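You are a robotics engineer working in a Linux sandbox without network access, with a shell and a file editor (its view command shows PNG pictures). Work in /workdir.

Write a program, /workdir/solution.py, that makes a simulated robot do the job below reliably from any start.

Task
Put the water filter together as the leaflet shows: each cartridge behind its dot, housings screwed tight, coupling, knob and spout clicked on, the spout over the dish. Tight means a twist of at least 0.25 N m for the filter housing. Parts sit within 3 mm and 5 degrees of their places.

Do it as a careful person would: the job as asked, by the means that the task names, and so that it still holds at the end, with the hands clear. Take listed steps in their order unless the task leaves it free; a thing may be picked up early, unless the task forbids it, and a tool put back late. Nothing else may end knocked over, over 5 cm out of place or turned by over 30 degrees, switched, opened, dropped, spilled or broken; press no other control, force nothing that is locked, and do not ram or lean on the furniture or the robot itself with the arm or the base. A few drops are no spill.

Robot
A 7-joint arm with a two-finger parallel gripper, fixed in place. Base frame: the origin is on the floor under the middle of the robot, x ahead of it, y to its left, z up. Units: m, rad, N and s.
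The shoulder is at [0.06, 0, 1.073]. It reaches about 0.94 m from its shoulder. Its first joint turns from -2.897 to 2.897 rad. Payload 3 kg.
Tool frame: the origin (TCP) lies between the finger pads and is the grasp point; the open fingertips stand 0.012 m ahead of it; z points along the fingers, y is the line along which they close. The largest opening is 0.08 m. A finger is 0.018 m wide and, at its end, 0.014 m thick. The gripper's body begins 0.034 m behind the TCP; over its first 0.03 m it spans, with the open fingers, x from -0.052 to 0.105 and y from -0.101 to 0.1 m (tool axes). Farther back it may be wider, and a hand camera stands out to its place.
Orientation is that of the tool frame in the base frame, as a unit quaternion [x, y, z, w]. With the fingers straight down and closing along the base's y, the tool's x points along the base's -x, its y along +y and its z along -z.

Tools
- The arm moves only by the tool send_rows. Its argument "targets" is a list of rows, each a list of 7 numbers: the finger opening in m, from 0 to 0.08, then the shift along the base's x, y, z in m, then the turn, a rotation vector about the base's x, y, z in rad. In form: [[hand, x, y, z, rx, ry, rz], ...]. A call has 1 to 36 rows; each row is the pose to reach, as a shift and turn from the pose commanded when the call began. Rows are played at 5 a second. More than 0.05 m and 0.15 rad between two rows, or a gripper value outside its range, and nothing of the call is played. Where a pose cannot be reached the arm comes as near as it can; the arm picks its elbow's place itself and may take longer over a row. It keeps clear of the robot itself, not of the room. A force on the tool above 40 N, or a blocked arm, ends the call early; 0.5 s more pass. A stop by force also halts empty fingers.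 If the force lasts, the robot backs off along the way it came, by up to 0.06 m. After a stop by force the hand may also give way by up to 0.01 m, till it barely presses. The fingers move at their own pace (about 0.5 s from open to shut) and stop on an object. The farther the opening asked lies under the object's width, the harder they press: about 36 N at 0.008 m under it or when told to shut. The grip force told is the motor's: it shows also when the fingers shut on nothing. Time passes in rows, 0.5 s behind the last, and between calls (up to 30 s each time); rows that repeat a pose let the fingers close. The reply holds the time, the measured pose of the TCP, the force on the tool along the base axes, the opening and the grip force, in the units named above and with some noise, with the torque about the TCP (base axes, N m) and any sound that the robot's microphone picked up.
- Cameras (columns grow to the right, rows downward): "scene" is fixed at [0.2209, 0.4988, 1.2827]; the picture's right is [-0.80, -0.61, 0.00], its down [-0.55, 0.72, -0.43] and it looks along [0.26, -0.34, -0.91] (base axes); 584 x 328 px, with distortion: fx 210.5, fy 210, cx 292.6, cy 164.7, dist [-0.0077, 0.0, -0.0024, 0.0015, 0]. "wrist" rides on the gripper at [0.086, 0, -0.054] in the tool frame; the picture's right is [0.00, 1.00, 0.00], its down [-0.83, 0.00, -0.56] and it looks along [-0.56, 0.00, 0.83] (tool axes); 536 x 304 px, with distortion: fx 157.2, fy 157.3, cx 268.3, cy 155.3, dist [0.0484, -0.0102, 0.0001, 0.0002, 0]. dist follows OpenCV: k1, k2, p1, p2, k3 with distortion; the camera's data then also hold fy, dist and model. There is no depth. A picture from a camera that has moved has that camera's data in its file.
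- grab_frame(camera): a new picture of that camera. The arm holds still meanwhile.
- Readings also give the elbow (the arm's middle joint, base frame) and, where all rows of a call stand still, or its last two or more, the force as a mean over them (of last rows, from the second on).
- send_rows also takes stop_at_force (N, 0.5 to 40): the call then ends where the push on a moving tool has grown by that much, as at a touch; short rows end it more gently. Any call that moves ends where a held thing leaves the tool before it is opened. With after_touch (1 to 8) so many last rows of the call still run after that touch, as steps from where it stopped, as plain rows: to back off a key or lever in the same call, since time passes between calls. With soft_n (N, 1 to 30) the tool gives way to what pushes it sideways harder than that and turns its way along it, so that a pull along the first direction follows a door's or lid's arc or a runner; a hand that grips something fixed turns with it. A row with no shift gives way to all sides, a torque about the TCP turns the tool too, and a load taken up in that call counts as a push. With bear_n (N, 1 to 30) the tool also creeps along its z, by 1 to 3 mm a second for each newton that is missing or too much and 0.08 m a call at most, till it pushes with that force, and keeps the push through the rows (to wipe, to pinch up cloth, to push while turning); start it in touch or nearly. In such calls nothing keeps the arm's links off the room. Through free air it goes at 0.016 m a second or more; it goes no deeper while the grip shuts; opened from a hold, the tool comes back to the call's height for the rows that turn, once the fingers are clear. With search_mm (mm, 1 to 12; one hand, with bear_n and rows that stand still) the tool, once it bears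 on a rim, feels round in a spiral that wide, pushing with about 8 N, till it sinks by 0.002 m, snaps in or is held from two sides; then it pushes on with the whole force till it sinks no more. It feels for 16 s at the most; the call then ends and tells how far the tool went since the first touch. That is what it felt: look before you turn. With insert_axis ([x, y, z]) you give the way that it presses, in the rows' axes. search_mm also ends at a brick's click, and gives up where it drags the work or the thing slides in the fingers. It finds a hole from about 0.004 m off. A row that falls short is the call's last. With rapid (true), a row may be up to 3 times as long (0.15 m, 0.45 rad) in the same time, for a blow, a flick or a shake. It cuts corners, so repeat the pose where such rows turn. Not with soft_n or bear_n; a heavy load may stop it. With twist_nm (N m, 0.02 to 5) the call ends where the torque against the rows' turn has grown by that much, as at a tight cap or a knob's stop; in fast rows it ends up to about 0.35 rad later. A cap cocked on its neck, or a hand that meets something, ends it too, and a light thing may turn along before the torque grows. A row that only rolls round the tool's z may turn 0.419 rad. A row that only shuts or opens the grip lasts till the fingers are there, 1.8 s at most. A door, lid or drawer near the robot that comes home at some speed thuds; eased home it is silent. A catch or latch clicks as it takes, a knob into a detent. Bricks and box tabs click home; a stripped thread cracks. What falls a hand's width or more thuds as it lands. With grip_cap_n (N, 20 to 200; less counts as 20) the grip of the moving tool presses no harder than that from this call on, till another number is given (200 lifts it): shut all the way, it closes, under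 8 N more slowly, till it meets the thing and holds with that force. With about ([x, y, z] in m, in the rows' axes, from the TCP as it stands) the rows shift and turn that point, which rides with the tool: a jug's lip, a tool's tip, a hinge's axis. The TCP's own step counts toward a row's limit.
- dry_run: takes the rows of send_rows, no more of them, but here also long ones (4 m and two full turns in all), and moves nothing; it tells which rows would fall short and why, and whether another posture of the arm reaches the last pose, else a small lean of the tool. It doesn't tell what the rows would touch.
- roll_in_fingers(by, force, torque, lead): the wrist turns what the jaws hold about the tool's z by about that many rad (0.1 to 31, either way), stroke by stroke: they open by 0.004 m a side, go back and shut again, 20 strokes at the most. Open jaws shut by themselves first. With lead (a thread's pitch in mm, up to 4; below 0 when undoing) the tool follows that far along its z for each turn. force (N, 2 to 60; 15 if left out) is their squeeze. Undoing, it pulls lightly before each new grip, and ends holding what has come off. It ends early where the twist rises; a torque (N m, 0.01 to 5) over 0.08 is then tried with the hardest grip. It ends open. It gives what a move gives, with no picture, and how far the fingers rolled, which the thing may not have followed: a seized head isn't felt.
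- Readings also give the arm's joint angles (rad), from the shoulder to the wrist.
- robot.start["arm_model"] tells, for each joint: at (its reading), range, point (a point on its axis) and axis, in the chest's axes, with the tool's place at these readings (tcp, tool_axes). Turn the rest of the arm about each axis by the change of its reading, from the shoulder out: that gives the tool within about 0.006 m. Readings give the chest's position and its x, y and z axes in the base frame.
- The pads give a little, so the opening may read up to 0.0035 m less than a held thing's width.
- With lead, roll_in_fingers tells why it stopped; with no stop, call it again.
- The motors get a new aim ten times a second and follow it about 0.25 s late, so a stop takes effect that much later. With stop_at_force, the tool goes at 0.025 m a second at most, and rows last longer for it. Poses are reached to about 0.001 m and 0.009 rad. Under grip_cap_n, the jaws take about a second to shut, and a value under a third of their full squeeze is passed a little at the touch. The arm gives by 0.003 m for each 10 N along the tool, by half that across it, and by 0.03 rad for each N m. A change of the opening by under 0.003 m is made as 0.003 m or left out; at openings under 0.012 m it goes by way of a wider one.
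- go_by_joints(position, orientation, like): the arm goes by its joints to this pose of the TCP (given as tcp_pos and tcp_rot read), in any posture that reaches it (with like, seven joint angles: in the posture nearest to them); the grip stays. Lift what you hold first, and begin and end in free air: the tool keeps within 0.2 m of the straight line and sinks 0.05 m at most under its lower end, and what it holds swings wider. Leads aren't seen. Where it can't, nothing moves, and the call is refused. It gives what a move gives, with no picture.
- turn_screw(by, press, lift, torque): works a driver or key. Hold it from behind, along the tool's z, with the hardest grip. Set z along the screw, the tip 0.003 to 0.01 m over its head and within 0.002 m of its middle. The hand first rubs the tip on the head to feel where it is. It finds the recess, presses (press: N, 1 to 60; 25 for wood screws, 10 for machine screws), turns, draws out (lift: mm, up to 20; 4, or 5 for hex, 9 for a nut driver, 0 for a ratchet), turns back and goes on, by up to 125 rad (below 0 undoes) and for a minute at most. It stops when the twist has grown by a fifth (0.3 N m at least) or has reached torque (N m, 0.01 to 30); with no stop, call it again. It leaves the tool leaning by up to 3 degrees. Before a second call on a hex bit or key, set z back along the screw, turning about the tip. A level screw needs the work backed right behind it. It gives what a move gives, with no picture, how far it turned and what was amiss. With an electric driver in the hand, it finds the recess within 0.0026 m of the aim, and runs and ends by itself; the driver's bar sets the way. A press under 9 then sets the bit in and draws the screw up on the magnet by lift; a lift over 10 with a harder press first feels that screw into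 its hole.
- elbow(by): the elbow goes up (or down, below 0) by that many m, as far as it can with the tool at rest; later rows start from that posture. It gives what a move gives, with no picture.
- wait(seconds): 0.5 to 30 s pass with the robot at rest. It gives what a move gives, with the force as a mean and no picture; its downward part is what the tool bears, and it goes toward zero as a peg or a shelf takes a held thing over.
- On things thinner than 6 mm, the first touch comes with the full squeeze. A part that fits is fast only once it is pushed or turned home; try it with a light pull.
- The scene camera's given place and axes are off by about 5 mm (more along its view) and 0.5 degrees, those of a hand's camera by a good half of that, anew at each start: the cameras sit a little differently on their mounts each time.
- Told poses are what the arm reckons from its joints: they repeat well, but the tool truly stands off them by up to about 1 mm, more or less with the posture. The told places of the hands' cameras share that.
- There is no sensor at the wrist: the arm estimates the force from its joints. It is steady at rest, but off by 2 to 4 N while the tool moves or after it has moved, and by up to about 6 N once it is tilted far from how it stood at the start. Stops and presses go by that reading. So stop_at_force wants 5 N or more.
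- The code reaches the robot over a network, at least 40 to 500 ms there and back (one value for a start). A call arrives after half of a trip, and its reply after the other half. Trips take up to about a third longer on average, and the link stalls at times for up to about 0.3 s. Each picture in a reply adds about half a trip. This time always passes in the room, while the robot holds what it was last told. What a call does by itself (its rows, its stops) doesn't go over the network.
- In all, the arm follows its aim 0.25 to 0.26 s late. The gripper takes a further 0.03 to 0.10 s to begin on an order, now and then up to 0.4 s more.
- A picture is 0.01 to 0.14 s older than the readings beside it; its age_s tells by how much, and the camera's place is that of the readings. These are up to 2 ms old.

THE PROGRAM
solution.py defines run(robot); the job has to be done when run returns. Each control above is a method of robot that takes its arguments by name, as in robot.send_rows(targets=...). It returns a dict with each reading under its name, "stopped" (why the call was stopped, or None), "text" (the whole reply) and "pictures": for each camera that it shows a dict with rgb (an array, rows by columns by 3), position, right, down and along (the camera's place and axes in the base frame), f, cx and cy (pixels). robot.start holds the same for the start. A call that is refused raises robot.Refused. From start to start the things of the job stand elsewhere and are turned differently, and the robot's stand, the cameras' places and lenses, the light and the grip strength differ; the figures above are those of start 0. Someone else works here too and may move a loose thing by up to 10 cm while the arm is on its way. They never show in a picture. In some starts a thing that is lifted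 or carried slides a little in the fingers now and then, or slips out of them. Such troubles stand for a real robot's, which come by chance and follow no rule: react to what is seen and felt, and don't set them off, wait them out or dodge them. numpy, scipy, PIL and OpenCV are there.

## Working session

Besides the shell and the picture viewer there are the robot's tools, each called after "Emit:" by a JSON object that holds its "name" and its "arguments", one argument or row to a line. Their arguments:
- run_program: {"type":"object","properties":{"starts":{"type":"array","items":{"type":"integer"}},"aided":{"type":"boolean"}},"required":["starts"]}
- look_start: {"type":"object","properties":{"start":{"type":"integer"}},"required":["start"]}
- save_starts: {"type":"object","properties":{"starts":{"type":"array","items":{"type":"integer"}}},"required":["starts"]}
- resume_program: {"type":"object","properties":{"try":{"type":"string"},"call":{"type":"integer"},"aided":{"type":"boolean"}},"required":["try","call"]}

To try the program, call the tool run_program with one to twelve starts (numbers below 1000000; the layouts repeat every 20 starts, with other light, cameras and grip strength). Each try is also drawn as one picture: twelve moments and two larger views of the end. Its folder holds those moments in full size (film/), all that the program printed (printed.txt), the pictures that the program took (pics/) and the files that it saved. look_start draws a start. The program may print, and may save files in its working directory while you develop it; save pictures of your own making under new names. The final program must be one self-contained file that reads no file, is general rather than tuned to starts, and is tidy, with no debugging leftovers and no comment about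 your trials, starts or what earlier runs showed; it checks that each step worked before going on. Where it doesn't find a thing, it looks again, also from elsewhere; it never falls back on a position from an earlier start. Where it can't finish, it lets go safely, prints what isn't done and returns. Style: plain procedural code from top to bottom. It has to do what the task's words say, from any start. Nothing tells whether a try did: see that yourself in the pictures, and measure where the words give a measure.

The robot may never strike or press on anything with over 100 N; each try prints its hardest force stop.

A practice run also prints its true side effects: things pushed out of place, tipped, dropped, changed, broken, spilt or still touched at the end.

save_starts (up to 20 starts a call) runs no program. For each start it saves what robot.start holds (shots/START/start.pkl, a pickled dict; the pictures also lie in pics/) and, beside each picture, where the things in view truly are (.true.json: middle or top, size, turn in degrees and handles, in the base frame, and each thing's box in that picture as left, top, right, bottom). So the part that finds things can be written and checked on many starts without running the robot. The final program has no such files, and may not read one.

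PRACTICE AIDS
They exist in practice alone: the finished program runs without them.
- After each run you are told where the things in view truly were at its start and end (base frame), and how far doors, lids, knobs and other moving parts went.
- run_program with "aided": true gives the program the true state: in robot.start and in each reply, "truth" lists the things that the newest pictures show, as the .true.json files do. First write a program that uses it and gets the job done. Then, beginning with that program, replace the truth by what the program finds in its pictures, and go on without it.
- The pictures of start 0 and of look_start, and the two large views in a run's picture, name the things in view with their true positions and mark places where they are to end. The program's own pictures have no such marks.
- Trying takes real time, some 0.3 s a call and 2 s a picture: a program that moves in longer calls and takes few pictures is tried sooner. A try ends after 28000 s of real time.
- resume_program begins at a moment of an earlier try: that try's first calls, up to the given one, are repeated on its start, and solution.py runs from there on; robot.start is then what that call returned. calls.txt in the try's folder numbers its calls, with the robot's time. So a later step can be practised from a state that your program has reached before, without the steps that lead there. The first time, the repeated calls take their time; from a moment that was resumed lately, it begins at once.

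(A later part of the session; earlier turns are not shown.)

```bash
cd /workdir && cat src/b_shapes.py
```

```text
# ---------------------------------------------------------------- what the things look like (mm, from the middle of the foot)
# A tube is (x, y, foot, top, outer radius, inner radius, rounding of the top, edges that show); the letters stand for
# the outer and inner rims of the top (t, i) and of the foot (b, u), and the sides (s). A wire is (points, radius);
# a box is (low corner, high corner).

def path(corners, step):
    """Points about step apart along the straight lines between the corners."""
    corners = np.array(corners, float)
    legs = [np.linspace(a, b, 2 + int(np.linalg.norm(b - a) / step))[:-1] for a, b in zip(corners, corners[1:])]
    return np.vstack(legs + [corners[-1]])


def loop(points):
    return np.vstack([points, points[:1]])


NECKS = [np.array([0.0, y, 30.0]) * MM for y in (80, 0, -80)]
NIPPLE = np.array([0.0, 130, 30.0]) * MM
STEM = np.array([-22, -141, 30.0]) * MM
SOCKET = np.array([25.0, -141, 30.0]) * MM
SEAT = np.array([-78.0, -141, 8.0]) * MM
DOTS = [circle(7.4, 16)[:, [2, 0, 1]] + [-45.3, y, 16.0] for y in (80, 0, -80)]
SPOUT_BENDS = [[0, 0, 44], [0, 0, 141], [-9.3, 0, 159], [-27, 0, 167.6], [-86.5, 0, 167.6], [-99.6, 0, 160],
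               [-104, 0, 148], [-104, 0, 130]]
TRAY_RIMS = [[[123 * s, -110, 10], [123 * s, 110, 10]] for s in (1, -1)] + [[[-110, 123 * s, 10], [110, 123 * s, 10]] for s in (1, -1)]
CARTRIDGE = {"tubes": [(0, 0, 0, 7.5, 17.5, 0, 0, "b"), (0, 0, 7.5, 83.5, 17.5, 0, 0, "bs"),
                       (0, 0, 83.5, 90.7, 17.8, 0, 0, "tb"), (0, 0, 90.7, 102, 6.9, 0, 2, "ts")]}
SHAPES = {
    "base": {"tubes": [(0, y, 30, 47, 21.95, 18.95, 0, "tibs") for y in (80, 0, -80)]
             + [(0, y, 29.8, 30, 4.85, 0, 0, "t") for y in (80, 0, -80)]
             + [(25, -141, 30, 47, 13.1, 8.1, 0, "ti"), (-22, -141, 30, 43, 4.9, 0, 0, ""),
                (0, 130, 30, 43, 4, 0, 0, ""), (-78, -141, 8, 13.4, 31.9, 28.6, 0, "")],
             "boxes": [([-44.5, -174, 0], [44.5, 144, 29.5]), ([-110, -173, 0], [-45, -109, 7.5])],
             "wires": [(loop(dot), 0.0) for dot in DOTS]},
    "dish": {"tubes": [(0, 0, 1.5, 17.7, 27.8, 25.3, 0, "tibs"), (0, 0, 3, 14, 25.3, 19.7, 0, "i"), (0, 0, 0, 3, 19.7, 0, 0, "t")]},
    "grille": {"tubes": [(0, 0, 3, 8, 24, 0, 1.4, "t"), (0, 0, 1, 3, 23.8, 0, 0, "b"), (0, 0, 7.9, 8, 2, 0, 0, "t")]},
    "knob": {"tubes": [(0, 0, 2, 24, 16, 0, 2.3, "ts"), (0, 0, 0, 2, 15.7, 5.2, 0, "bu")]},
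    "coupling": {"tubes": [(0, 0, 0, 21.5, 9.9, 0, 1, "bs"), (0, 0, 22.1, 27.8, 7.3, 3, 0, "tib")]},
    "seal": {"tubes": [(0, 0, 0, 4, 26.9, 22.9, 0, "")], "wires": [(loop(circle(24.9, 44)) + 2 * UP, 2.5)]},
    "sediment": CARTRIDGE, "carbon": CARTRIDGE, "ceramic": CARTRIDGE,
    "cap": {"tubes": [(0, 0, 2, 18, 14, 0, 2.1, "ts"), (0, 0, 0, 2, 13.7, 7.3, 0, "bu")]},
    "housing": {"tubes": [(0, 0, 113.7, 133, 17.6, 0, 3.5, "tbs")], "glass": [(0, 0, 0, 107, 26.4, 0, 0, "bs")]},
    "spout": {"tubes": [(0, 0, 0, 16, 6.3, 0, 0, "b"), (0, 0, 16, 36, 11.9, 0, 3, "tbs"), (0, 0, 42.4, 43.4, 7.9, 0, 0, "b")],
              "wires": [(path(SPOUT_BENDS, 5), 6.0)]},
    "big tray": {"wires": [(path(rim, 10), 1.5) for rim in TRAY_RIMS], "boxes": [([x, -116, 4], [x, 116, 12]) for x in (-97, -73)]},
    "small tray": {"wires": [(path(rim, 10), 1.5) for rim in TRAY_RIMS], "boxes": [([x, -86, 4], [x, -34, 12]) for x in (-27, -3)],
                   "tubes": [(104, 0, 4, 20, 12, 8, 0, "")]},
    "leaflet": {"wires": [(path([[0.58 * z, -225, z], [0.58 * z, 225, z]], 20), 4.0) for z in range(5, 276, 18)]},
}

# Spots that have a telling colour.
CARTRIDGE_TOP = ("white", circle(12.5, 8) + 90.7 * UP)
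PAINT = {"dish": ("dark", circle(22, 8) + 14 * UP), "grille": ("holes", np.vstack([np.zeros((6, 3)), circle(9.3, 19), circle(18, 29)]) + 8 * UP),
         "knob": ("teal", circle(9, 8) + 24 * UP), "coupling": ("bluer", circle(5.5, 8) + 27 * UP),
         "seal": ("red", circle(24.9, 24) + 2 * UP), "cap": ("blue", circle(9, 8) + 18 * UP),
         "sediment": CARTRIDGE_TOP, "carbon": CARTRIDGE_TOP, "ceramic": CARTRIDGE_TOP,
         "housing": ("white", circle(10, 8) + 133 * UP), "spout": ("grey", path(SPOUT_BENDS[3:5], 8)),
         "base": ("white", np.array([[x, y, 30] for x in (-33, 33) for y in (-120, -40, 40, 120)]))}

CORE = path([[0, 0, 15], [0, 0, 75]], 8)
PAINT_LYING = {"sediment": ("white", CORE), "carbon": ("black", CORE), "ceramic": ("orange", CORE),
               "knob": ("teal", circle(11, 8) + 8 * UP), "cap": ("blue", circle(11, 8) + 6 * UP),
               "housing": ("white", CORE / 4 + 112 * UP)}

# How the parts are laid out on their trays: where to look first.
LAYOUT = {"small tray": {"dish": (-15, 60, 0), "grille": (-15, -60, 8), "knob": (63, -75, 0), "coupling": (63, 75, 0),
                         "cap 1": (-91, 70, 0), "cap 2": (-91, 0, 0), "cap 3": (-91, -70, 0), "spout": (104, 0, 1)},
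          "big tray": {"seal 1": (-85, 85, 8), "seal 2": (-85, 0, 8), "seal 3": (-85, -85, 8),
                       "carbon": (-5, 80, 0), "ceramic": (-5, 0, 0), "sediment": (-5, -80, 0),
                       "housing 1": (75, -85, 0), "housing 2": (75, 0, 0), "housing 3": (75, 85, 0)}}
TRAY_FLOOR = 0.004
SPOUT_LEAN = 0.075

# What tells the trays and the base from afar: the height of a level, and colours at spots on it.
MARKS = {
    "small tray": (16, [("blue", circle(6, 4) + [-91, y, 0]) for y in (70, 0, -70)]
                   + [("teal", circle(8, 4) + [63, -75, 0]), ("dark", circle(20, 6) + [-15, 60, 0]),
                      ("grey", path([[-55, -95, 0], [-55, 95, 0]], 30))]),
    "big tray": (14, [("red", circle(25, 10) + [-85, y, 0]) for y in (85, 0, -85)]
                 + [("grey", np.array([[-85, y, 0] for y in (85, 0, -85)])),
                    ("grey", path([[-45, -112, 0], [110, -112, 0]], 30)), ("grey", path([[-45, 112, 0], [110, 112, 0]], 30))]),
    "base": (34, [("dark", circle(19, 8) + [0, y, 0]) for y in (80, 0, -80)]
             + [("white", path([[-34, -160, 0], [-34, 130, 0]], 30)), ("white", np.array([[0, y, 0] for y in (-115, -40, 40, 115)])),
                ("white", circle(10, 4) + [-76, -141, 0]), ("dark", path([[-70, -70, 0], [-70, 140, 0]], 30))]),
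}


def make_thing(kind, pos, rot=None):
    return {"kind": kind, "pos": np.array(pos, float), "rot": np.eye(3) if rot is None else rot}


def shape_of(thing):
    return thing.get("shape") or SHAPES[thing["kind"]]


def place_in(thing, local):
    return thing["pos"] + local @ thing["rot"].T


def yaw_of(thing):
    return math.atan2(thing["rot"][1, 0], thing["rot"][0, 0])


def tilt_of(thing):
    return math.acos(np.clip(thing["rot"][2, 2], -1.0, 1.0))


def paint_of(thing):
    paints = PAINT_LYING if tilt_of(thing) > 1 and thing["kind"] in PAINT_LYING else PAINT
    tint, spots = paints.get(thing["kind"], ("grey", np.zeros((0, 3))))
    return tint, place_in(thing, spots * MM)


def cloud_of(thing):
    """Balls (x, y, z, radius) that cover the thing's surface."""
    shape = shape_of(thing)
    balls = []
    for x, y, foot, top, radius, *_ in shape.get("tubes", []) + shape.get("glass", []):
        for z in np.linspace(top, foot, 1 + int((top - foot) // 14)):
            rim = circle(radius, max(4, int(radius * 0.7))) + [x, y, z]
            balls.append(np.c_[rim, np.zeros(len(rim))])
    for points, radius in shape.get("wires", []):
        if radius:
            balls.append(np.c_[points, np.full(len(points), radius)])
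    for low, high in shape.get("boxes", []):
        x, y = np.meshgrid(*[np.linspace(low[i], high[i], 2 + int((high[i] - low[i]) // 16)) for i in (0, 1)])
        balls.append(np.c_[x.ravel(), y.ravel(), np.full(x.size, high[2]), np.zeros(x.size)])
    balls = np.vstack(balls) * MM
    return np.c_[place_in(thing, balls[:, :3]), balls[:, 3]]


def outline(thing, eye):
    """Points on the edges that the thing shows from eye, and the directions in which those edges run."""
    shape = shape_of(thing)
    eye = (eye - thing["pos"]) @ thing["rot"] / MM
    points, ways = [], []
    for x, y, foot, top, outer, inner, fillet, edges in shape.get("tubes", []) + shape.get("glass", []):
        for letter, radius, z, rounding in (("t", outer, top, fillet), ("i", inner, top, 0), ("b", outer, foot, 0),
                                            ("u", inner, foot, 0)):
            if letter in edges:
                ring = circle(1.0, int(10 + 1.7 * radius))
                way = np.cross(UP, ring)
                rim = ring * (radius - rounding) + [x, y, z - rounding]
                normal = unit(np.cross(way, rim - eye))
                normal *= np.sign((normal * (ring + UP)).sum(1, keepdims=True))
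                shows = (rounding == 0) | ((normal[:, 2] > -0.05) & ((normal * ring).sum(1) > -0.05))
                points.append((rim + rounding * normal)[shows])
                ways.append(way[shows])
        if "s" in edges:
            bearing = math.atan2(eye[1] - y, eye[0] - x)
            spread = math.acos(min(1.0, outer / math.hypot(eye[0] - x, eye[1] - y)))
            heights = np.linspace(foot + 1.5, top - fillet - 1.0, 3 + int((top - foot) // 4))
            for angle in (bearing + spread, bearing - spread):
                points.append(heading(angle) * outer + [x, y, 0] + np.outer(heights, UP))
                ways.append(np.tile(UP, (len(heights), 1)))
    for line, radius in shape.get("wires", []):
        middle, way = (line[1:] + line[:-1]) / 2, unit(line[1:] - line[:-1])
        side = unit(np.cross(way, middle - eye))
        for sign in (1, -1) if radius else (0,):
            points.append(middle + sign * radius * side)
            ways.append(way)
    return place_in(thing, np.vstack(points) * MM), np.vstack(ways) @ thing["rot"].T


def through_boxes(start, way, boxes):
    """Whether the rays from start to start + way pass through any of the boxes."""
    way = np.where(np.abs(way) < 1e-9, 1e-9, way)
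    a, b = (boxes[:, None, 0] - start) / way, (boxes[:, None, 1] - start) / way
    return (np.maximum(np.minimum(a, b).max(2), 0.0) < np.minimum(np.maximum(a, b).min(2), 1.0)).any(0)


def covered(points, eye, thing, margin):
    """Which points the thing, grown by margin (mm), hides from eye."""
    shape = shape_of(thing)
    start = (points - thing["pos"]) @ thing["rot"] / MM
    way = (eye - points) @ thing["rot"] / MM
    hidden = np.zeros(len(points), bool)
    rise = np.where(np.abs(way[:, 2]) < 1e-6, 1e-6, way[:, 2])
    flat = way[:, :2]
    for x, y, foot, top, outer, inner, fillet, _ in shape.get("tubes", []):
        top -= fillet * (margin < 0)
        ends = np.sort(np.stack([foot - margin - start[:, 2], top + margin - start[:, 2]]) / rise, 0).clip(0.0, 1.0)
        rel = start[:, :2] - [x, y]
        closest = np.clip(-(rel * flat).sum(1) / np.maximum((flat * flat).sum(1), 1e-9), ends[0], ends[1])
        radii = np.linalg.norm(rel + np.stack([closest, ends[0], ends[1]])[:, :, None] * flat, axis=2)
        if top - foot + 2 * margin > 0:
            hidden |= (ends[1] > ends[0]) & (radii[0] < outer + margin) & (radii.max(0) > inner - margin * (inner > 0))
    if "boxes" in shape:
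        hidden |= through_boxes(start, way, np.array(shape["boxes"], float))
    if margin > 0:
        for line, radius in shape.get("wires", []):
            if radius:
                hidden |= segment_distance(line[None], start, start + way).min(1) < radius + margin + 0.5
    return hidden
```

```bash
cd /workdir && cat src/d_move.py
```

```text
# ---------------------------------------------------------------- moving

HAND = {"held": None, "plan": None}
OVER_ALL = TABLE + 0.215


class Trouble(Exception):
    """A step didn't go as it should."""


def note(reply, may_stop=False):
    """Keep the readings; a lost load or a stop that wasn't looked for is trouble."""
    HAND.update(pos=np.array(reply["tcp_pos"]), rot=Rotation.from_quat(reply["tcp_rot"]).as_matrix(),
                q=np.array(reply["joint angles"]), width=reply["width"], force=np.array(reply["wrist_force"]),
                torque=np.array(reply["torque"]), text=reply["text"])
    held = HAND["held"]
    if held and HAND["width"] < max(0.002, held["width"] - 0.006):
        HAND["held"] = None
        thing = held_in_world(held, HAND["pos"], HAND["rot"])
        WORLD[held["name"]] = dict(thing, pos=np.r_[thing["pos"][:2], TABLE], lost=True)
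        raise Trouble(f"the {held['name']} slipped out of the fingers")
    if reply["stopped"] and not may_stop:
        BUMPS.append(HAND["q"])
        raise Trouble(f"the arm stopped: {reply['stopped']}")
    return reply["stopped"]


def held_in_world(held, pos, rot):
    return make_thing(held["kind"], pos + rot @ held["pos"], rot @ held["rot"])


def play(robot, steps, **options):
    """Send rows of shift and turn with the present opening; gives the reason if one of the options ended them."""
    rows = [[HAND["opening"], *map(float, step)] for step in steps]
    return note(robot.send_rows(targets=rows, **options), may_stop=bool(options))


def glide(robot, shift, spin=(0, 0, 0), pace=0.03, rest=1, **options):
    """Go straight by shift and spin, at pace (m for each row)."""
    step = np.r_[shift, spin]
    count = int(min(36 - rest, max(1, math.ceil(max(np.linalg.norm(shift) / pace, np.linalg.norm(spin) / 0.13)))))
    return play(robot, [step * min(1.0, (i + 1) / count) for i in range(count + rest)], **options)


def move(robot, pos, rot=None, **options):
    spin = np.zeros(3) if rot is None else turn_of(rot @ HAND["rot"].T)
    return glide(robot, pos - HAND["pos"], spin, **options)


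def settle(robot, pos, rot):
    """Come to the pose from above. The joints' friction then acts as it will on the way farther down."""
    for above in (0.007, 0.0035, 0.0):
        move(robot, pos + above * UP, rot, pace=0.008, rest=1)
    if np.linalg.norm(pos - HAND["pos"]) > 0.003:
        raise Trouble("the arm doesn't get to its place")


def set_fingers(robot, opening):
    HAND["opening"] = float(np.clip(opening, 0.0, 0.08))
    play(robot, np.zeros((3, 6)))


def look(robot):
    return make_view(robot.grab_frame(camera="wrist")["pictures"]["wrist"], HAND["width"])


def others_than(*names):
    return [thing for name, thing in WORLD.items() if name not in names]


def cloud_without(*names):
    return np.vstack([cloud_of(thing) for thing in others_than(*names)] + [np.zeros((0, 4))])


def load_boxes(held):
    """Boxes, in the tool's axes, round a held thing."""
    if held is None:
        return np.zeros((0, 2, 3))
    balls = cloud_of(held)
    pieces = np.array_split(balls[np.argsort(balls[:, :3] @ held["rot"][:, 2])], 5)
    return np.array([[(piece[:, :3] - piece[:, 3:]).min(0), (piece[:, :3] + piece[:, 3:]).max(0)] for piece in pieces])


def clear_height(rots, held):
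    """The height of the TCP at which the hand and its load pass over all the things."""
    return OVER_ALL + depth_of(np.vstack([HAND_BOXES, finger_boxes(0.08), load_boxes(held)]), rots)


def hand_cost(pos, rot, cloud, opening, load):
    near = cloud[np.linalg.norm(cloud[:, :2] - pos[:, :2].mean(0), axis=1) < 0.2 + np.ptp(pos[:, :2], axis=0).max()]
    return (gap_cost(hand_room(pos, rot, near, HAND_BOXES))
            + gap_cost(hand_room(pos, rot, near, np.vstack([finger_boxes(opening), load])) + 0.013))


def plan_visit(goals, rots, dislike, rise, opening, cloud, held=None):
    """Choose among goal poses, and the way to it: down from above, in from the side and down by rise."""
    load = load_boxes(held)
    hovers = goals + rise * UP
    cost = dislike + np.maximum(hand_cost(goals, rots, cloud, opening, load[:0]), hand_cost(hovers, rots, cloud, opening, load[:0]))
    q, index, total = np.zeros((0, 7)), np.zeros(0, int), np.zeros(0)
    for batch in np.array_split(np.argsort(cost), 1 + len(cost) // 25):
        if len(total) and cost[batch[0]] > min(total.min() + 0.5, 40):
            break
        found, which = postures(goals[batch], rots[batch])
        if len(found):
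            q, index = np.vstack([q, found]), np.r_[index, batch[which]]
            total = np.r_[total, cost[batch[which]] + posture_cost(found, cloud)]
    if not len(q):
        raise Trouble("the place is out of reach")
    keep = []
    for i in np.argsort(total):
        if len(keep) < 24 and all(index[i] != index[k] or np.abs(q[i] - q[k]).max() > 0.3 for k in keep):
            keep.append(i)
    q, index, total = q[keep], index[keep], total[keep]
    best = None
    for offset in np.vstack([np.zeros((1, 3))] + [circle(radius, 8) for radius in (0.035, 0.08, 0.13)]):
        extra = 8 * np.linalg.norm(offset) + 0.2 * offset.any()
        live = np.flatnonzero(total + extra < (best["cost"] if best else np.inf))
        if not len(live):
            break
        poses, back = np.unique(index[live], return_inverse=True)
        sides = hovers[poses] + offset
        tops = np.c_[sides[:, :2], np.maximum(sides[:, 2], clear_height(rots[poses], held))]
        legs = [np.linspace(goals[poses], hovers[poses], 2 + int(rise / 0.04))[1:],
                np.linspace(hovers[poses], sides, 1 + math.ceil(np.linalg.norm(offset) / 0.025))[1:],
                np.linspace(sides, tops, 8)[1:]]
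        joints, worst, along = q[live], np.zeros(len(live)), np.zeros(len(poses))
        for leg, stations in enumerate(legs):
            for station in stations:
                joints, good = solve_joints(joints, station[back], rots[poses][back], 4)
                worst = np.maximum(worst, posture_cost(joints, cloud) + 100 * ~good)
                if leg:
                    along = np.maximum(along, hand_cost(station, rots[poses], cloud, opening, load))
        sums = total[live] + worst + along[back] + extra
        k = sums.argmin()
        if best is None or sums[k] < best["cost"]:
            i = index[live[k]]
            best = {"cost": sums[k], "choice": i, "goal": goals[i], "rot": rots[i], "hover": hovers[i], "offset": offset,
                    "top": tops[back[k]], "joints": joints[k], "final": q[live[k]]}
    return best


def nearness(q, cloud, held):
    """For each posture, the cost of the nearest gap round the arm, the hand and its load."""
    _, _, tcp, tool = chain(q)
    room, own = arm_room(q, cloud)
    hand = hand_room(tcp, tool, cloud, np.vstack([HAND_BOXES, finger_boxes(0.08), load_boxes(held)]))
    return gap_cost(np.minimum(room, hand) - 0.008) + gap_cost(own)


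def swing_cost(first, last, cloud, held):
    """How near to anything the arm comes, and how far the hand strays, when the joints go straight."""
    q = np.linspace(first, last, 6 + int(np.abs(last - first).max() / 0.1))
    _, _, tcp, tool = chain(q)
    near = nearness(q, cloud, held)
    sag = min(tcp[0, 2], tcp[-1, 2]) - tcp[:, 2].min()
    stray = segment_distance(tcp[None], tcp[:1], tcp[-1:] + 1e-6).max()
    tilt = np.arccos(np.clip(-tool[:, 2, 2], -1, 1))
    return (near.max() - max(near[0], near[-1]) + 100 * max(0.0, sag - 0.025) + 30 * max(0.0, stray - 0.13)
            + 5 * max(0.0, tilt.max() - max(tilt[0], tilt[-1]) - 0.35))


def route(first, last, cloud, held, splits=3):
    """Postures by which the arm gets from first to last through free air, and the cost of the worst leg."""
    direct = swing_cost(first, last, cloud, held)
    if direct < 0.4 or not splits:
        return [last], direct
    between = (first + last) / 2
    _, _, tcp, tool = chain(np.array([first, last, between]))
    out = (tcp - ARM["point"][0]) * [1, 1, 0]
    reach, height = np.linalg.norm(out[:2], axis=1).mean(), tcp[:2, 2].max()
    ways = [unit(unit(out[0]) + unit(out[1])), unit(out[2])]
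    vias = np.array([ARM["point"][0] * [1, 1, 0] + (reach + more) * way + min(height + lift, max(height, 1.13)) * UP
                     for way in ways for more in (0.0, -0.07, 0.07, 0.15) for lift in (0.0, 0.05, 0.13)])
    level = tool_down(math.atan2(-tool[2, 0, 1], tool[2, 1, 1]), np.arctan2(-tool[:2, 2, 0], -tool[:2, 2, 2]).mean())
    q, good = solve_joints(np.tile(between, (len(vias), 1)), vias, np.tile(level, (len(vias), 1, 1)), 20)
    near = nearness(q, cloud, held)
    good &= near < nearness(np.array([first, last]), cloud, held).max() + 0.1
    if not good.any():
        return [last], direct
    q = q[good]
    own = posture_cost(q, cloud) + 0.3 * np.abs(q - between).sum(1) + near[good]
    shortlist = np.argsort(own)[:8]
    best = min(shortlist, key=lambda i: own[i] + swing_cost(first, q[i], cloud, held) + swing_cost(q[i], last, cloud, held))
    (there, cost), (on, more) = route(first, q[best], cloud, held, splits - 1), route(q[best], last, cloud, held, splits - 1)
    return (there + on, max(cost, more)) if max(cost, more) < direct else ([last], direct)


def travel(robot, pos, rot, joints, cloud):
    """Go by the joints through the free air above the things."""
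    stations, cost = route(HAND["q"], joints, cloud, HAND["held"])
    debug("travel", round(cost, 2), len(stations))
    _, _, places, turns = chain(np.array(stations))
    places[-1], turns[-1] = pos, rot
    for place, axes, posture in zip(places, turns, stations):
        quat = Rotation.from_matrix(axes).as_quat()
        try:
            note(robot.go_by_joints(position=place.tolist(), orientation=quat.tolist(), like=posture.tolist()))
        except robot.Refused:
            debug("REFUSED")
            _, _, line, tools = chain(np.linspace(HAND["q"], posture, 5))
            for i in range(1, 5):
                move(robot, np.r_[line[i, :2], max(line[i, 2], min(line[0, 2], line[4, 2]))], tools[i], rest=0)
    move(robot, pos, rot)


def go_over(robot, plan, cloud):
    debug("plan", round(plan["cost"], 2), plan["offset"], np.round(plan["final"], 1))
    if plan["cost"] > 40:
        raise Trouble("there is no room for the hand")
    go_clear(robot)
    travel(robot, plan["top"], plan["rot"], plan["joints"], cloud)


def go_down(robot, plan):
    HAND["plan"] = plan
    if plan["offset"].any():
        move(robot, plan["hover"] + plan["offset"], plan["rot"], pace=0.02, rest=0)
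    move(robot, plan["hover"], plan["rot"], pace=0.02, rest=2)


def go_clear(robot):
    """Back up into the free air, the way that the hand came down."""
    plan, HAND["plan"] = HAND["plan"], None
    if plan and HAND["pos"][2] < plan["hover"][2] - 0.003:
        move(robot, np.r_[HAND["pos"][:2], plan["hover"][2]], pace=0.008, rest=0)
    if plan and plan["offset"].any():
        glide(robot, plan["offset"], pace=0.02, rest=0)
    top = clear_height(HAND["rot"][None], HAND["held"])[0]
    if HAND["pos"][2] < top - 0.005:
        move(robot, np.r_[HAND["pos"][:2], top], rest=0)
```

```bash
cd /workdir && cat src/e_track.py
```

```text
# ---------------------------------------------------------------- keeping track of the things

FITTED = {}
CARTRIDGES = ("sediment", "carbon", "ceramic")
TALL = CARTRIDGES + ("housing", "spout")
# The likeness below which a thing doesn't count as seen.
FAINT = {"dish": 0.3, "grille": 0.23, "housing": 0.33, "spout": 0.38, "base": 0.27}


def seen(thing, score):
    return score > FAINT.get(thing["kind"], 0.4)


def assembly():
    """The base and the parts on it as one thing."""
    shape = dict(SHAPES["base"], tubes=list(SHAPES["base"]["tubes"]))
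    for name, local in FITTED.items():
        x, y, z = local / MM
        shape["tubes"] += [(x, y, z + foot, z + top, *rest) for _, _, foot, top, *rest in shape_of(WORLD[name])["tubes"]]
    return dict(WORLD["base"], shape=shape)


def set_base(base):
    WORLD["base"] = make_thing("base", base["pos"], base["rot"])
    for name, local in FITTED.items():
        WORLD[name] = make_thing(WORLD[name]["kind"], place_in(base, local), base["rot"])


def hiders(view, *names):
    """What may stand in front of the named things in the view."""
    things = [thing for thing in others_than(*names) if thing["kind"] in PAINT and "lost" not in thing]
    return things + ([held_in_world(HAND["held"], view["tcp"], view["tool"])] if HAND["held"] else [])


def track_base(view, reach, *ignored):
    """Find the base anew in the view; gives how far it was from where it was thought to be."""
    before, others = assembly(), hiders(view, "base", *FITTED, *ignored)
    base, score = locate([view], before, others, reach)
    debug("base", np.round((base["pos"] - before["pos"])[:2] * 1e3, 1), round(math.degrees(wrap(yaw_of(base) - yaw_of(before))), 2), round(score, 2))
    if not seen(base, score):
        turned = [dict(before, rot=turn(UP * angle) @ before["rot"]) for angle in np.arange(-0.4, 0.41, 0.08)]
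        base, score = max((search([view], guess, others, 0.11) for guess in turned), key=lambda match: match[1])
        debug("BASE SEARCHED", base["pos"], score)
        if not seen(base, score):
            raise Trouble("the base isn't to be seen")
    set_base(base)
    return np.linalg.norm(place_in(base, SOCKET) - place_in(before, SOCKET)) + np.linalg.norm(base["pos"] - before["pos"])


def floor_at(spots):
    """The height of the table, a tray's floor or the base's top under each spot."""
    floor = np.full(len(spots), TABLE)
    for tray in LAYOUT:
        floor[np.abs(((spots - WORLD[tray]["pos"]) @ WORLD[tray]["rot"])[:, :2]).max(1) < 0.123] += TRAY_FLOOR
    local = (spots - WORLD["base"]["pos"]) @ WORLD["base"]["rot"] / MM
    for low, high in SHAPES["base"]["boxes"]:
        floor[((local > low) & (local < high))[:, :2].all(1)] = TABLE + high[2] * MM
    return floor


def ground_under(thing):
    """The height at which the thing's foot stands at its place: on the floor there, or on its rails."""
    rests = [0]
    for tray, parts in LAYOUT.items():
        local = (thing["pos"] - WORLD[tray]["pos"]) @ WORLD[tray]["rot"] / MM
        rests += [z for name, (x, y, z) in parts.items() if name.split()[0] == thing["kind"]
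                  and math.hypot(local[0] - x, (local[1] - y) * (0.3 if thing["kind"] == "seal" else 1)) < 13]
    return floor_at(thing["pos"][None])[0] + max(rests) * MM


def stands(thing):
    return tilt_of(thing) < (0.25 if thing["kind"] == "spout" else 0.05)


def track_part(views, name, reach, doubt=0.9):
    """Find a loose part anew, near its place or else round about; gives whether it was seen, and marks it as lost if not."""
    before, others = WORLD[name], hiders(views[0], name)
    thing, score = locate(views, before, nearby(others, before, views), reach if stands(before) else 0.016)
    debug("part", name, np.round((thing["pos"] - before["pos"])[:2] * 1e3, 1), round(score, 2))
    if not seen(thing, score) and stands(before):
        thing, score = search(views, before, others, 0.11)
        thing = dict(thing, pos=np.r_[thing["pos"][:2], ground_under(thing)])
        thing, score = locate(views, thing, others, 0.01)
        debug("SEARCHED", name, np.round((thing["pos"] - before["pos"]) * 1e3, 1), round(score, 2))
        score *= doubt
    found = seen(thing, score if stands(before) else 1.3 * score)
    WORLD[name] = thing if found else dict(before, lost=True)
    return found


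def track_around(view, spot, *ignored):
    """Follow the loose parts near the spot, so that the hand keeps clear of any that were moved."""
    for name, thing in list(WORLD.items()):
        if (thing["kind"] in PAINT and name not in ("base", *FITTED, *ignored) and "lost" not in thing
                and np.linalg.norm((thing["pos"] - spot)[:2]) < 0.26 and well_shown(view, name)):
            track_part([view], name, 0.004, 0.75)


def well_shown(view, name):
    thing = WORLD[name]
    shown = len(seen_edges(view, thing, nearby(hiders(view, name), thing, [view]))[0])
    points = outline(thing, view["eye"])[0]
    return shown > 0.7 * (~covered(points, view["eye"], thing, -0.3)).sum()


def look_from(robot, pos, yaw, lean=0.0):
    """Take a picture from about this pose."""
    cloud = cloud_without()
    choices = [(spin, shift) for spin in (0, 0.3, -0.3) for shift in np.vstack([np.zeros(3), circle(0.06, 6), 0.06 * UP])]
    plan = plan_visit(np.array([pos + shift for _, shift in choices]), np.array([tool_down(yaw + spin, lean) for spin, _ in choices]),
                      np.array([abs(spin) + 10 * np.linalg.norm(shift) for spin, shift in choices]), 0.0, 0.08, cloud, HAND["held"])
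    go_over(robot, plan, cloud)
    if np.linalg.norm(plan["hover"] - plan["top"]) > 0.001:
        go_down(robot, plan)
    return look(robot)


def bearing_of(pos):
    return math.atan2(pos[1] - ARM["point"][0, 1], pos[0] - ARM["point"][0, 0])


def survey(robot):
    """Find the base, the trays and the leaflet from high above."""
    move(robot, np.r_[HAND["pos"][:2], 1.1])
    views = []
    for radius, lean, bearings in ((0.36, -0.15, (-0.45, 0.15, 0.75, 1.35)), (0.46, 0.0, (-1.2, -0.5, 0.2, 0.9, 1.6))):
        for bearing in sorted(bearings, reverse=bool(bearing_of(HAND["pos"]) > 0.45)):
            views.append(look_from(robot, ARM["point"][0] * [1, 1, 0] + radius * heading(bearing) + 1.1 * UP, bearing, lean))
        found = {"base": find_marks(views, "base", np.arange(0, 2 * math.pi, 0.05))}
        found.update({tray: find_marks(views, tray, yaw_of(found["base"][0]) + np.arange(-1, 1, 0.05)) for tray in LAYOUT})
        debug("marks", {name: round(score, 2) for name, (_, score) in found.items()})
        if all(score > 0.7 for _, score in found.values()):
            break
    for name, (thing, score) in found.items():
        if score < 0.62:
            raise Trouble(f"the {name} wasn't found")
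        WORLD[name] = locate(views, thing, [])[0]
    set_leaflet(views)
    for tray in LAYOUT:
        lay_out(tray)
    return views


def set_leaflet(views):
    """Where the leaflet isn't made out, the room right behind the base is kept clear."""
    leaflet, score = find_leaflet(views, WORLD["base"])
    debug("leaflet", score)
    WORLD["leaflet"] = leaflet if score > 0.8 else make_thing("leaflet", place_in(WORLD["base"], np.array([0.06, 0, 0])), WORLD["base"]["rot"])


def lay_out(tray):
    for name, local in LAYOUT[tray].items():
        lean = turn([0, -SPOUT_LEAN if name == "spout" else 0, 0])
        WORLD[name] = make_thing(name.split()[0], place_in(WORLD[tray], np.array(local) * MM) + TRAY_FLOOR * UP, WORLD[tray]["rot"] @ lean)


def study_base(robot, far_views):
    """Look at the base from several sides. That tells where the camera truly sits on the hand, and shows the dots."""
    views = []
    for local, spin, lean in (((-40, -15, 250), 0, 0.1), ((-40, -60, 230), -1.1, 0), ((-40, 30, 230), 1.1, 0),
                              ((-20, -60, 100), 0, 0), ((-70, 0, 110), 0, 0.25)):
        views.append(look_from(robot, place_in(WORLD["base"], np.array(local) * MM), yaw_of(WORLD["base"]) + spin, lean))
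        track_base(views[-1], 0.012)
        views[-1]["base"] = WORLD["base"]["pos"]
    views = [view for view in views if np.linalg.norm(view["base"] - WORLD["base"]["pos"]) < 0.025]
    base, share = fit_thing(views, WORLD["base"], [], TURNING, reaches=(8, 6, 4, 3, 2, 1.5, 1.25), calibrate=True)
    debug("camera", np.round(CAMERA["error"] * [1e3, 1e3, 1e3, 57.3, 57.3, 57.3], 2), share)
    set_base(base)
    set_leaflet([aim_view(view) for view in far_views[:4] + views[:3]])
    return views[-1]


def shade(view, points, white):
    """How much darker and how much more orange the points are than the white ones."""
    red, green, blue = np.log(np.median(sample(view["image"], project(view, points)), 0) + 8) \
        - np.log(np.median(sample(view["image"], project(view, white)), 0) + 8)
    return np.array([-(red + green + blue) / 3, red - blue])


def match_colours(shades):
    """Which cartridge each of three shades stands for: the most orange is ceramic, the darker of the others carbon."""
    debug("shades", np.round(np.array(shades, float), 2))
    ceramic = max(range(3), key=lambda i: shades[i][1])
    sediment, carbon = sorted(set(range(3)) - {ceramic}, key=lambda i: shades[i][0])
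    return {"sediment": sediment, "carbon": carbon, "ceramic": ceramic}


def read_dots(view):
    """For each cartridge, the neck behind its dot."""
    base = WORLD["base"]
    middles = [dot.mean(0) for dot in DOTS]
    inner = [place_in(base, (middle + 0.4 * (dot - middle)) * MM) for dot, middle in zip(DOTS, middles)]
    beside = [place_in(base, (middle + np.array([[0, -18, 0], [0, 18, 0]])) * MM) for middle in middles]
    return match_colours([shade(view, points, white) for points, white in zip(inner, beside)])


def study_tray(robot, tray, far_views):
    """Find the parts on a tray from close by."""
    middle = WORLD[tray]["pos"]
    facing = yaw_of(WORLD[tray])
    view = look_from(robot, np.r_[middle[:2] - 0.02 * heading(facing)[:2], 0.98], facing + wrap(bearing_of(middle) - facing) / 2, -0.1)
    WORLD[tray] = locate([view] + far_views, WORLD[tray], [])[0]
    lay_out(tray)
    laid = [WORLD[name]["pos"] for name in LAYOUT[tray]]
    if sum(track_part([view], name, 0.01) for name in LAYOUT[tray]) < 6:
        raise Trouble(f"the parts on the {tray} weren't found")
    WORLD[tray]["pos"] = WORLD[tray]["pos"] + np.median([WORLD[name]["pos"] - pos for name, pos in zip(LAYOUT[tray], laid)], 0)
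    if "carbon" in LAYOUT[tray]:
        things = [WORLD[name] for name in CARTRIDGES]
        fronts = [thing["pos"] + 0.0175 * unit((view["eye"] - thing["pos"]) * [1, 1, 0]) for thing in things]
        shades = [shade(view, front + np.outer(np.linspace(0.025, 0.07, 9), UP), place_in(thing, CARTRIDGE_TOP[1] * MM))
                  for front, thing in zip(fronts, things)]
        for name, i in match_colours(shades).items():
            WORLD[name] = dict(things[i], kind=name)


# ---------------------------------------------------------------- finding a part that has fallen

# The tilts (rad) in which a part may come to rest.
LYING, OVERTURNED = math.pi / 2, math.pi
TILTS = {"seal": (0, 0.25, 0.5), "dish": (0, 0.25, OVERTURNED), "grille": (0, 0.25), "spout": (LYING, -LYING),
         "knob": (0, LYING, OVERTURNED), "cap": (0, LYING, OVERTURNED)}
TUMBLING = freedom((0.005, 0.005, 0.005), (0.08, 0.08, 0.15))
SEARCH_SPOTS = [("base", -0.03, 0), ("small tray", 0, 0), ("big tray", 0, 0), ("big tray", 0.22, 0.1), ("big tray", 0.05, 0.3),
                ("small tray", 0.22, 0)]
MISTAKEN = []
BARE_SPOUT = {"wires": [(path([[0, 0, 0]] + SPOUT_BENDS, 5), 6.0)]}


def middle_of(thing):
    balls = cloud_of(thing)[:, :3]
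    return (balls.min(0) + balls.max(0)) / 2


def lowest_of(thing):
    balls = cloud_of(thing)
    return (balls[:, 2] - balls[:, 3]).min()


def rest_poses(kind):
    """The part in each pose of rest, on a floor through the origin."""
    poses = []
    for tilt in TILTS.get(kind, (0, LYING)):
        count = 1 if abs(math.sin(tilt)) < 0.1 else 36 if kind in TALL else 10
        for yaw in np.arange(count) * 2 * math.pi / count:
            thing = dict(make_thing(kind, np.zeros(3), turn(UP * yaw) @ turn([tilt, 0, 0])), shape=BARE_SPOUT if kind == "spout" else None)
            foot = -np.r_[middle_of(thing)[:2], lowest_of(thing)]
            lifts = (0, 0.008, 0.016) if tilt == 0 and kind in ("seal", "grille") else (0,)
            poses += [dict(thing, pos=foot + lift * UP) for lift in lifts]
    return poses


def blot_out(view, others, blur):
    """The view without the other parts and the edges of the trays and the base; blurred, near misses count too."""
    free, lines = np.ones((2,) + view["level"].shape, np.float32)
    for other in others:
        if other["kind"] in ("base", *LAYOUT):
            edges = [outline(other, view["eye"])[0]]
            for low, high in shape_of(other)["boxes"]:
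                for z in (low[2], high[2]):
                    corners = [[low[0], low[1], z], [low[0], high[1], z], [high[0], high[1], z], [high[0], low[1], z]]
                    edges.append(place_in(other, path(loop(corners), 3) * MM))
            edges = np.vstack(edges)
            balls, mask = np.c_[edges, np.zeros(len(edges))][~covered(edges, view["eye"], other, -0.3)], lines
        else:
            balls, mask = cloud_of(other), free
        sizes = (balls[:, 3] + 0.006) * view["focal"][0] / ((balls[:, :3] - view["eye"]) @ view["axes"][:, 2]).clip(0.05)
        for (x, y), size in zip(project(view, balls[:, :3]), sizes if mask is free else sizes.clip(0, 4)):
            cv2.circle(mask, (round(x), round(y)), round(size), 0.0 if mask is free else 0.15, -1)
    if not blur:
        return dict(view, crisp=[slope * lines[:, :, None] for slope in view["crisp"]])
    image = cv2.GaussianBlur(view["image"], (0, 0), blur)
    return dict(view, crisp=[slope * (free * lines)[:, :, None] for slope in slopes(image - 0.8 * cv2.GaussianBlur(image, (0, 0), 5.0))],
                tints={tint: cv2.GaussianBlur(level * free, (0, 0), blur) for tint, level in view["tints"].items()})


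def search_poses(views, last, others, spot, reach, step):
    """Look for a part in any pose on the floor round the spot, or upright on something under the place where it last
    was. Gives the matches with their likeness, the best first."""
    blurred, sharp = ([blot_out(view, others, blur) for view in views] for blur in (1.2, 0))
    tile, poses = square(8 * step, step), rest_poses(last["kind"])
    guesses = [(dict(last, pos=np.r_[last["pos"][:2], z]), tile / 3) for z in np.arange(TABLE, TABLE + 0.135, step) if tilt_of(last) < 0.5]
    for middle in square(reach, 17 * step) + spot * [1, 1, 0]:
        shifts = tile + np.outer(floor_at(middle + tile) - TABLE, UP)
        guesses += [(dict(pose, pos=pose["pos"] + middle + TABLE * UP), shifts) for pose in poses]
    found = []
    for guess, shifts in guesses:
        scores = shift_scores(blurred, guess, [], shifts)
        found.append((dict(guess, pos=guess["pos"] + shifts[scores.argmax()]), scores.max()))
    fits, middles = [], np.zeros((0, 3))
    for guess, _ in sorted(found, key=lambda match: -match[1]):
        if len(fits) < 24 and (np.linalg.norm(middles - middle_of(guess), axis=1) < 0.03).sum() < (6 if reach else 16):
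            middles = np.vstack([middles, middle_of(guess)])
            near = nearby([other for other in others if other["kind"] in PAINT], guess, views)
            thing, _ = fit_thing(views, guess, near, TUMBLING, middles[-1], (4, 3, 2, 1.5, 1.25))
            fits.append((thing, likeness(sharp, thing, near) * plausibility(thing)))
    return sorted(fits, key=lambda match: -match[1])


def plausibility(thing):
    """Long parts seldom come to lie on the base. Overturned, a dish shows a part of its edges, and a cap more of them."""
    if thing["kind"] in TALL and tilt_of(thing) > 1 and floor_at(middle_of(thing)[None])[0] > TABLE + 0.02:
        return 0.7
    return 1.0 if tilt_of(thing) < 2.6 else 0.93 if thing["kind"] == "dish" else 1.07


def level_off(views, thing, others):
    """A part that seems a little tilted is taken to stand level if that explains the views about as well."""
    if tilt_of(thing) > 0.5:
        return thing
    if thing["kind"] == "spout":
        return make_thing("spout", np.r_[thing["pos"][:2], ground_under(thing)], thing["rot"])
    level, _ = fit_thing(views, make_thing(thing["kind"], thing["pos"]), others, freedom((0.005, 0.005, 0.005)))
    for ground in (ground_under(level), floor_at(level["pos"][None])[0]):
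        if abs(level["pos"][2] - ground) < 0.004:
            level, _ = fit_thing(views, dict(level, pos=np.r_[level["pos"][:2], ground]), others, STANDING)
    return level if tilt_of(thing) < 0.1 or likeness(views, level, others) > 0.85 * likeness(views, thing, others) else thing


def look_round(robot, spot, height, lean):
    """Pictures of the spot from three sides."""
    out = (spot - ARM["point"][0]) * [1, 1, 0]
    over = ARM["point"][0] * [1, 1, 0] + unit(out) * np.clip(np.linalg.norm(out), 0.33, 0.74) + height * UP
    return [look_from(robot, over, bearing_of(spot) + spin, lean) for spin in (-1.0, 0.0, 1.0)]


def find_again(robot, name):
    """Look for a lost part from high above, in wider and wider circles, and at the likely matches from close by.
    A part that isn't found is struck off."""
    last = WORLD[name]
    set_fingers(robot, 0.08)
    spots = [middle_of(last)] + sorted((place_in(WORLD[tray], np.array([x, y, 0])) for tray, x, y in SEARCH_SPOTS),
                                       key=lambda spot: np.linalg.norm(spot - last["pos"]))
    wrong = list(MISTAKEN)
    for spot in spots:
        views = look_round(robot, spot, 1.0, -0.15)
        track_around(views[1], spot)
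        others = [other for other in others_than(name) if "lost" not in other]
        tries = 0
        for guess, score in search_poses(views, last, others, spot, 0.2, 0.006):
            middle = middle_of(guess)
            if tries < 2 and seen(guess, 1.35 * score) and all(np.linalg.norm(middle - place) > 0.03 for place in wrong):
                debug("FAR", name, middle, round(math.degrees(tilt_of(guess))), score, lost_truth(name))
                tries += 1
                WORLD[name] = dict(guess, lost=True)
                near = look_round(robot, middle, middle[2] + (0.15 if last["kind"] in TALL else 0.085), 0.0)
                thing, score = search_poses(near, guess, others, middle, 0, 0.003)[0]
                debug("NEAR", name, middle_of(thing), round(math.degrees(tilt_of(thing))), score, lost_truth(name))
                if seen(thing, score):
                    thing.pop("lost", None)
                    WORLD[name] = level_off(near, thing, nearby(hiders(near[0], name), thing, near))
                    debug("FOUND", name, WORLD[name]["pos"], round(math.degrees(tilt_of(WORLD[name]))))
                    return
                wrong.append(middle)
    del WORLD[name]
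    print(f"The {name} isn't to be found.")


def find_lost(robot):
    for name in list(WORLD):
        if "lost" in WORLD[name]:
            find_again(robot, name)
```

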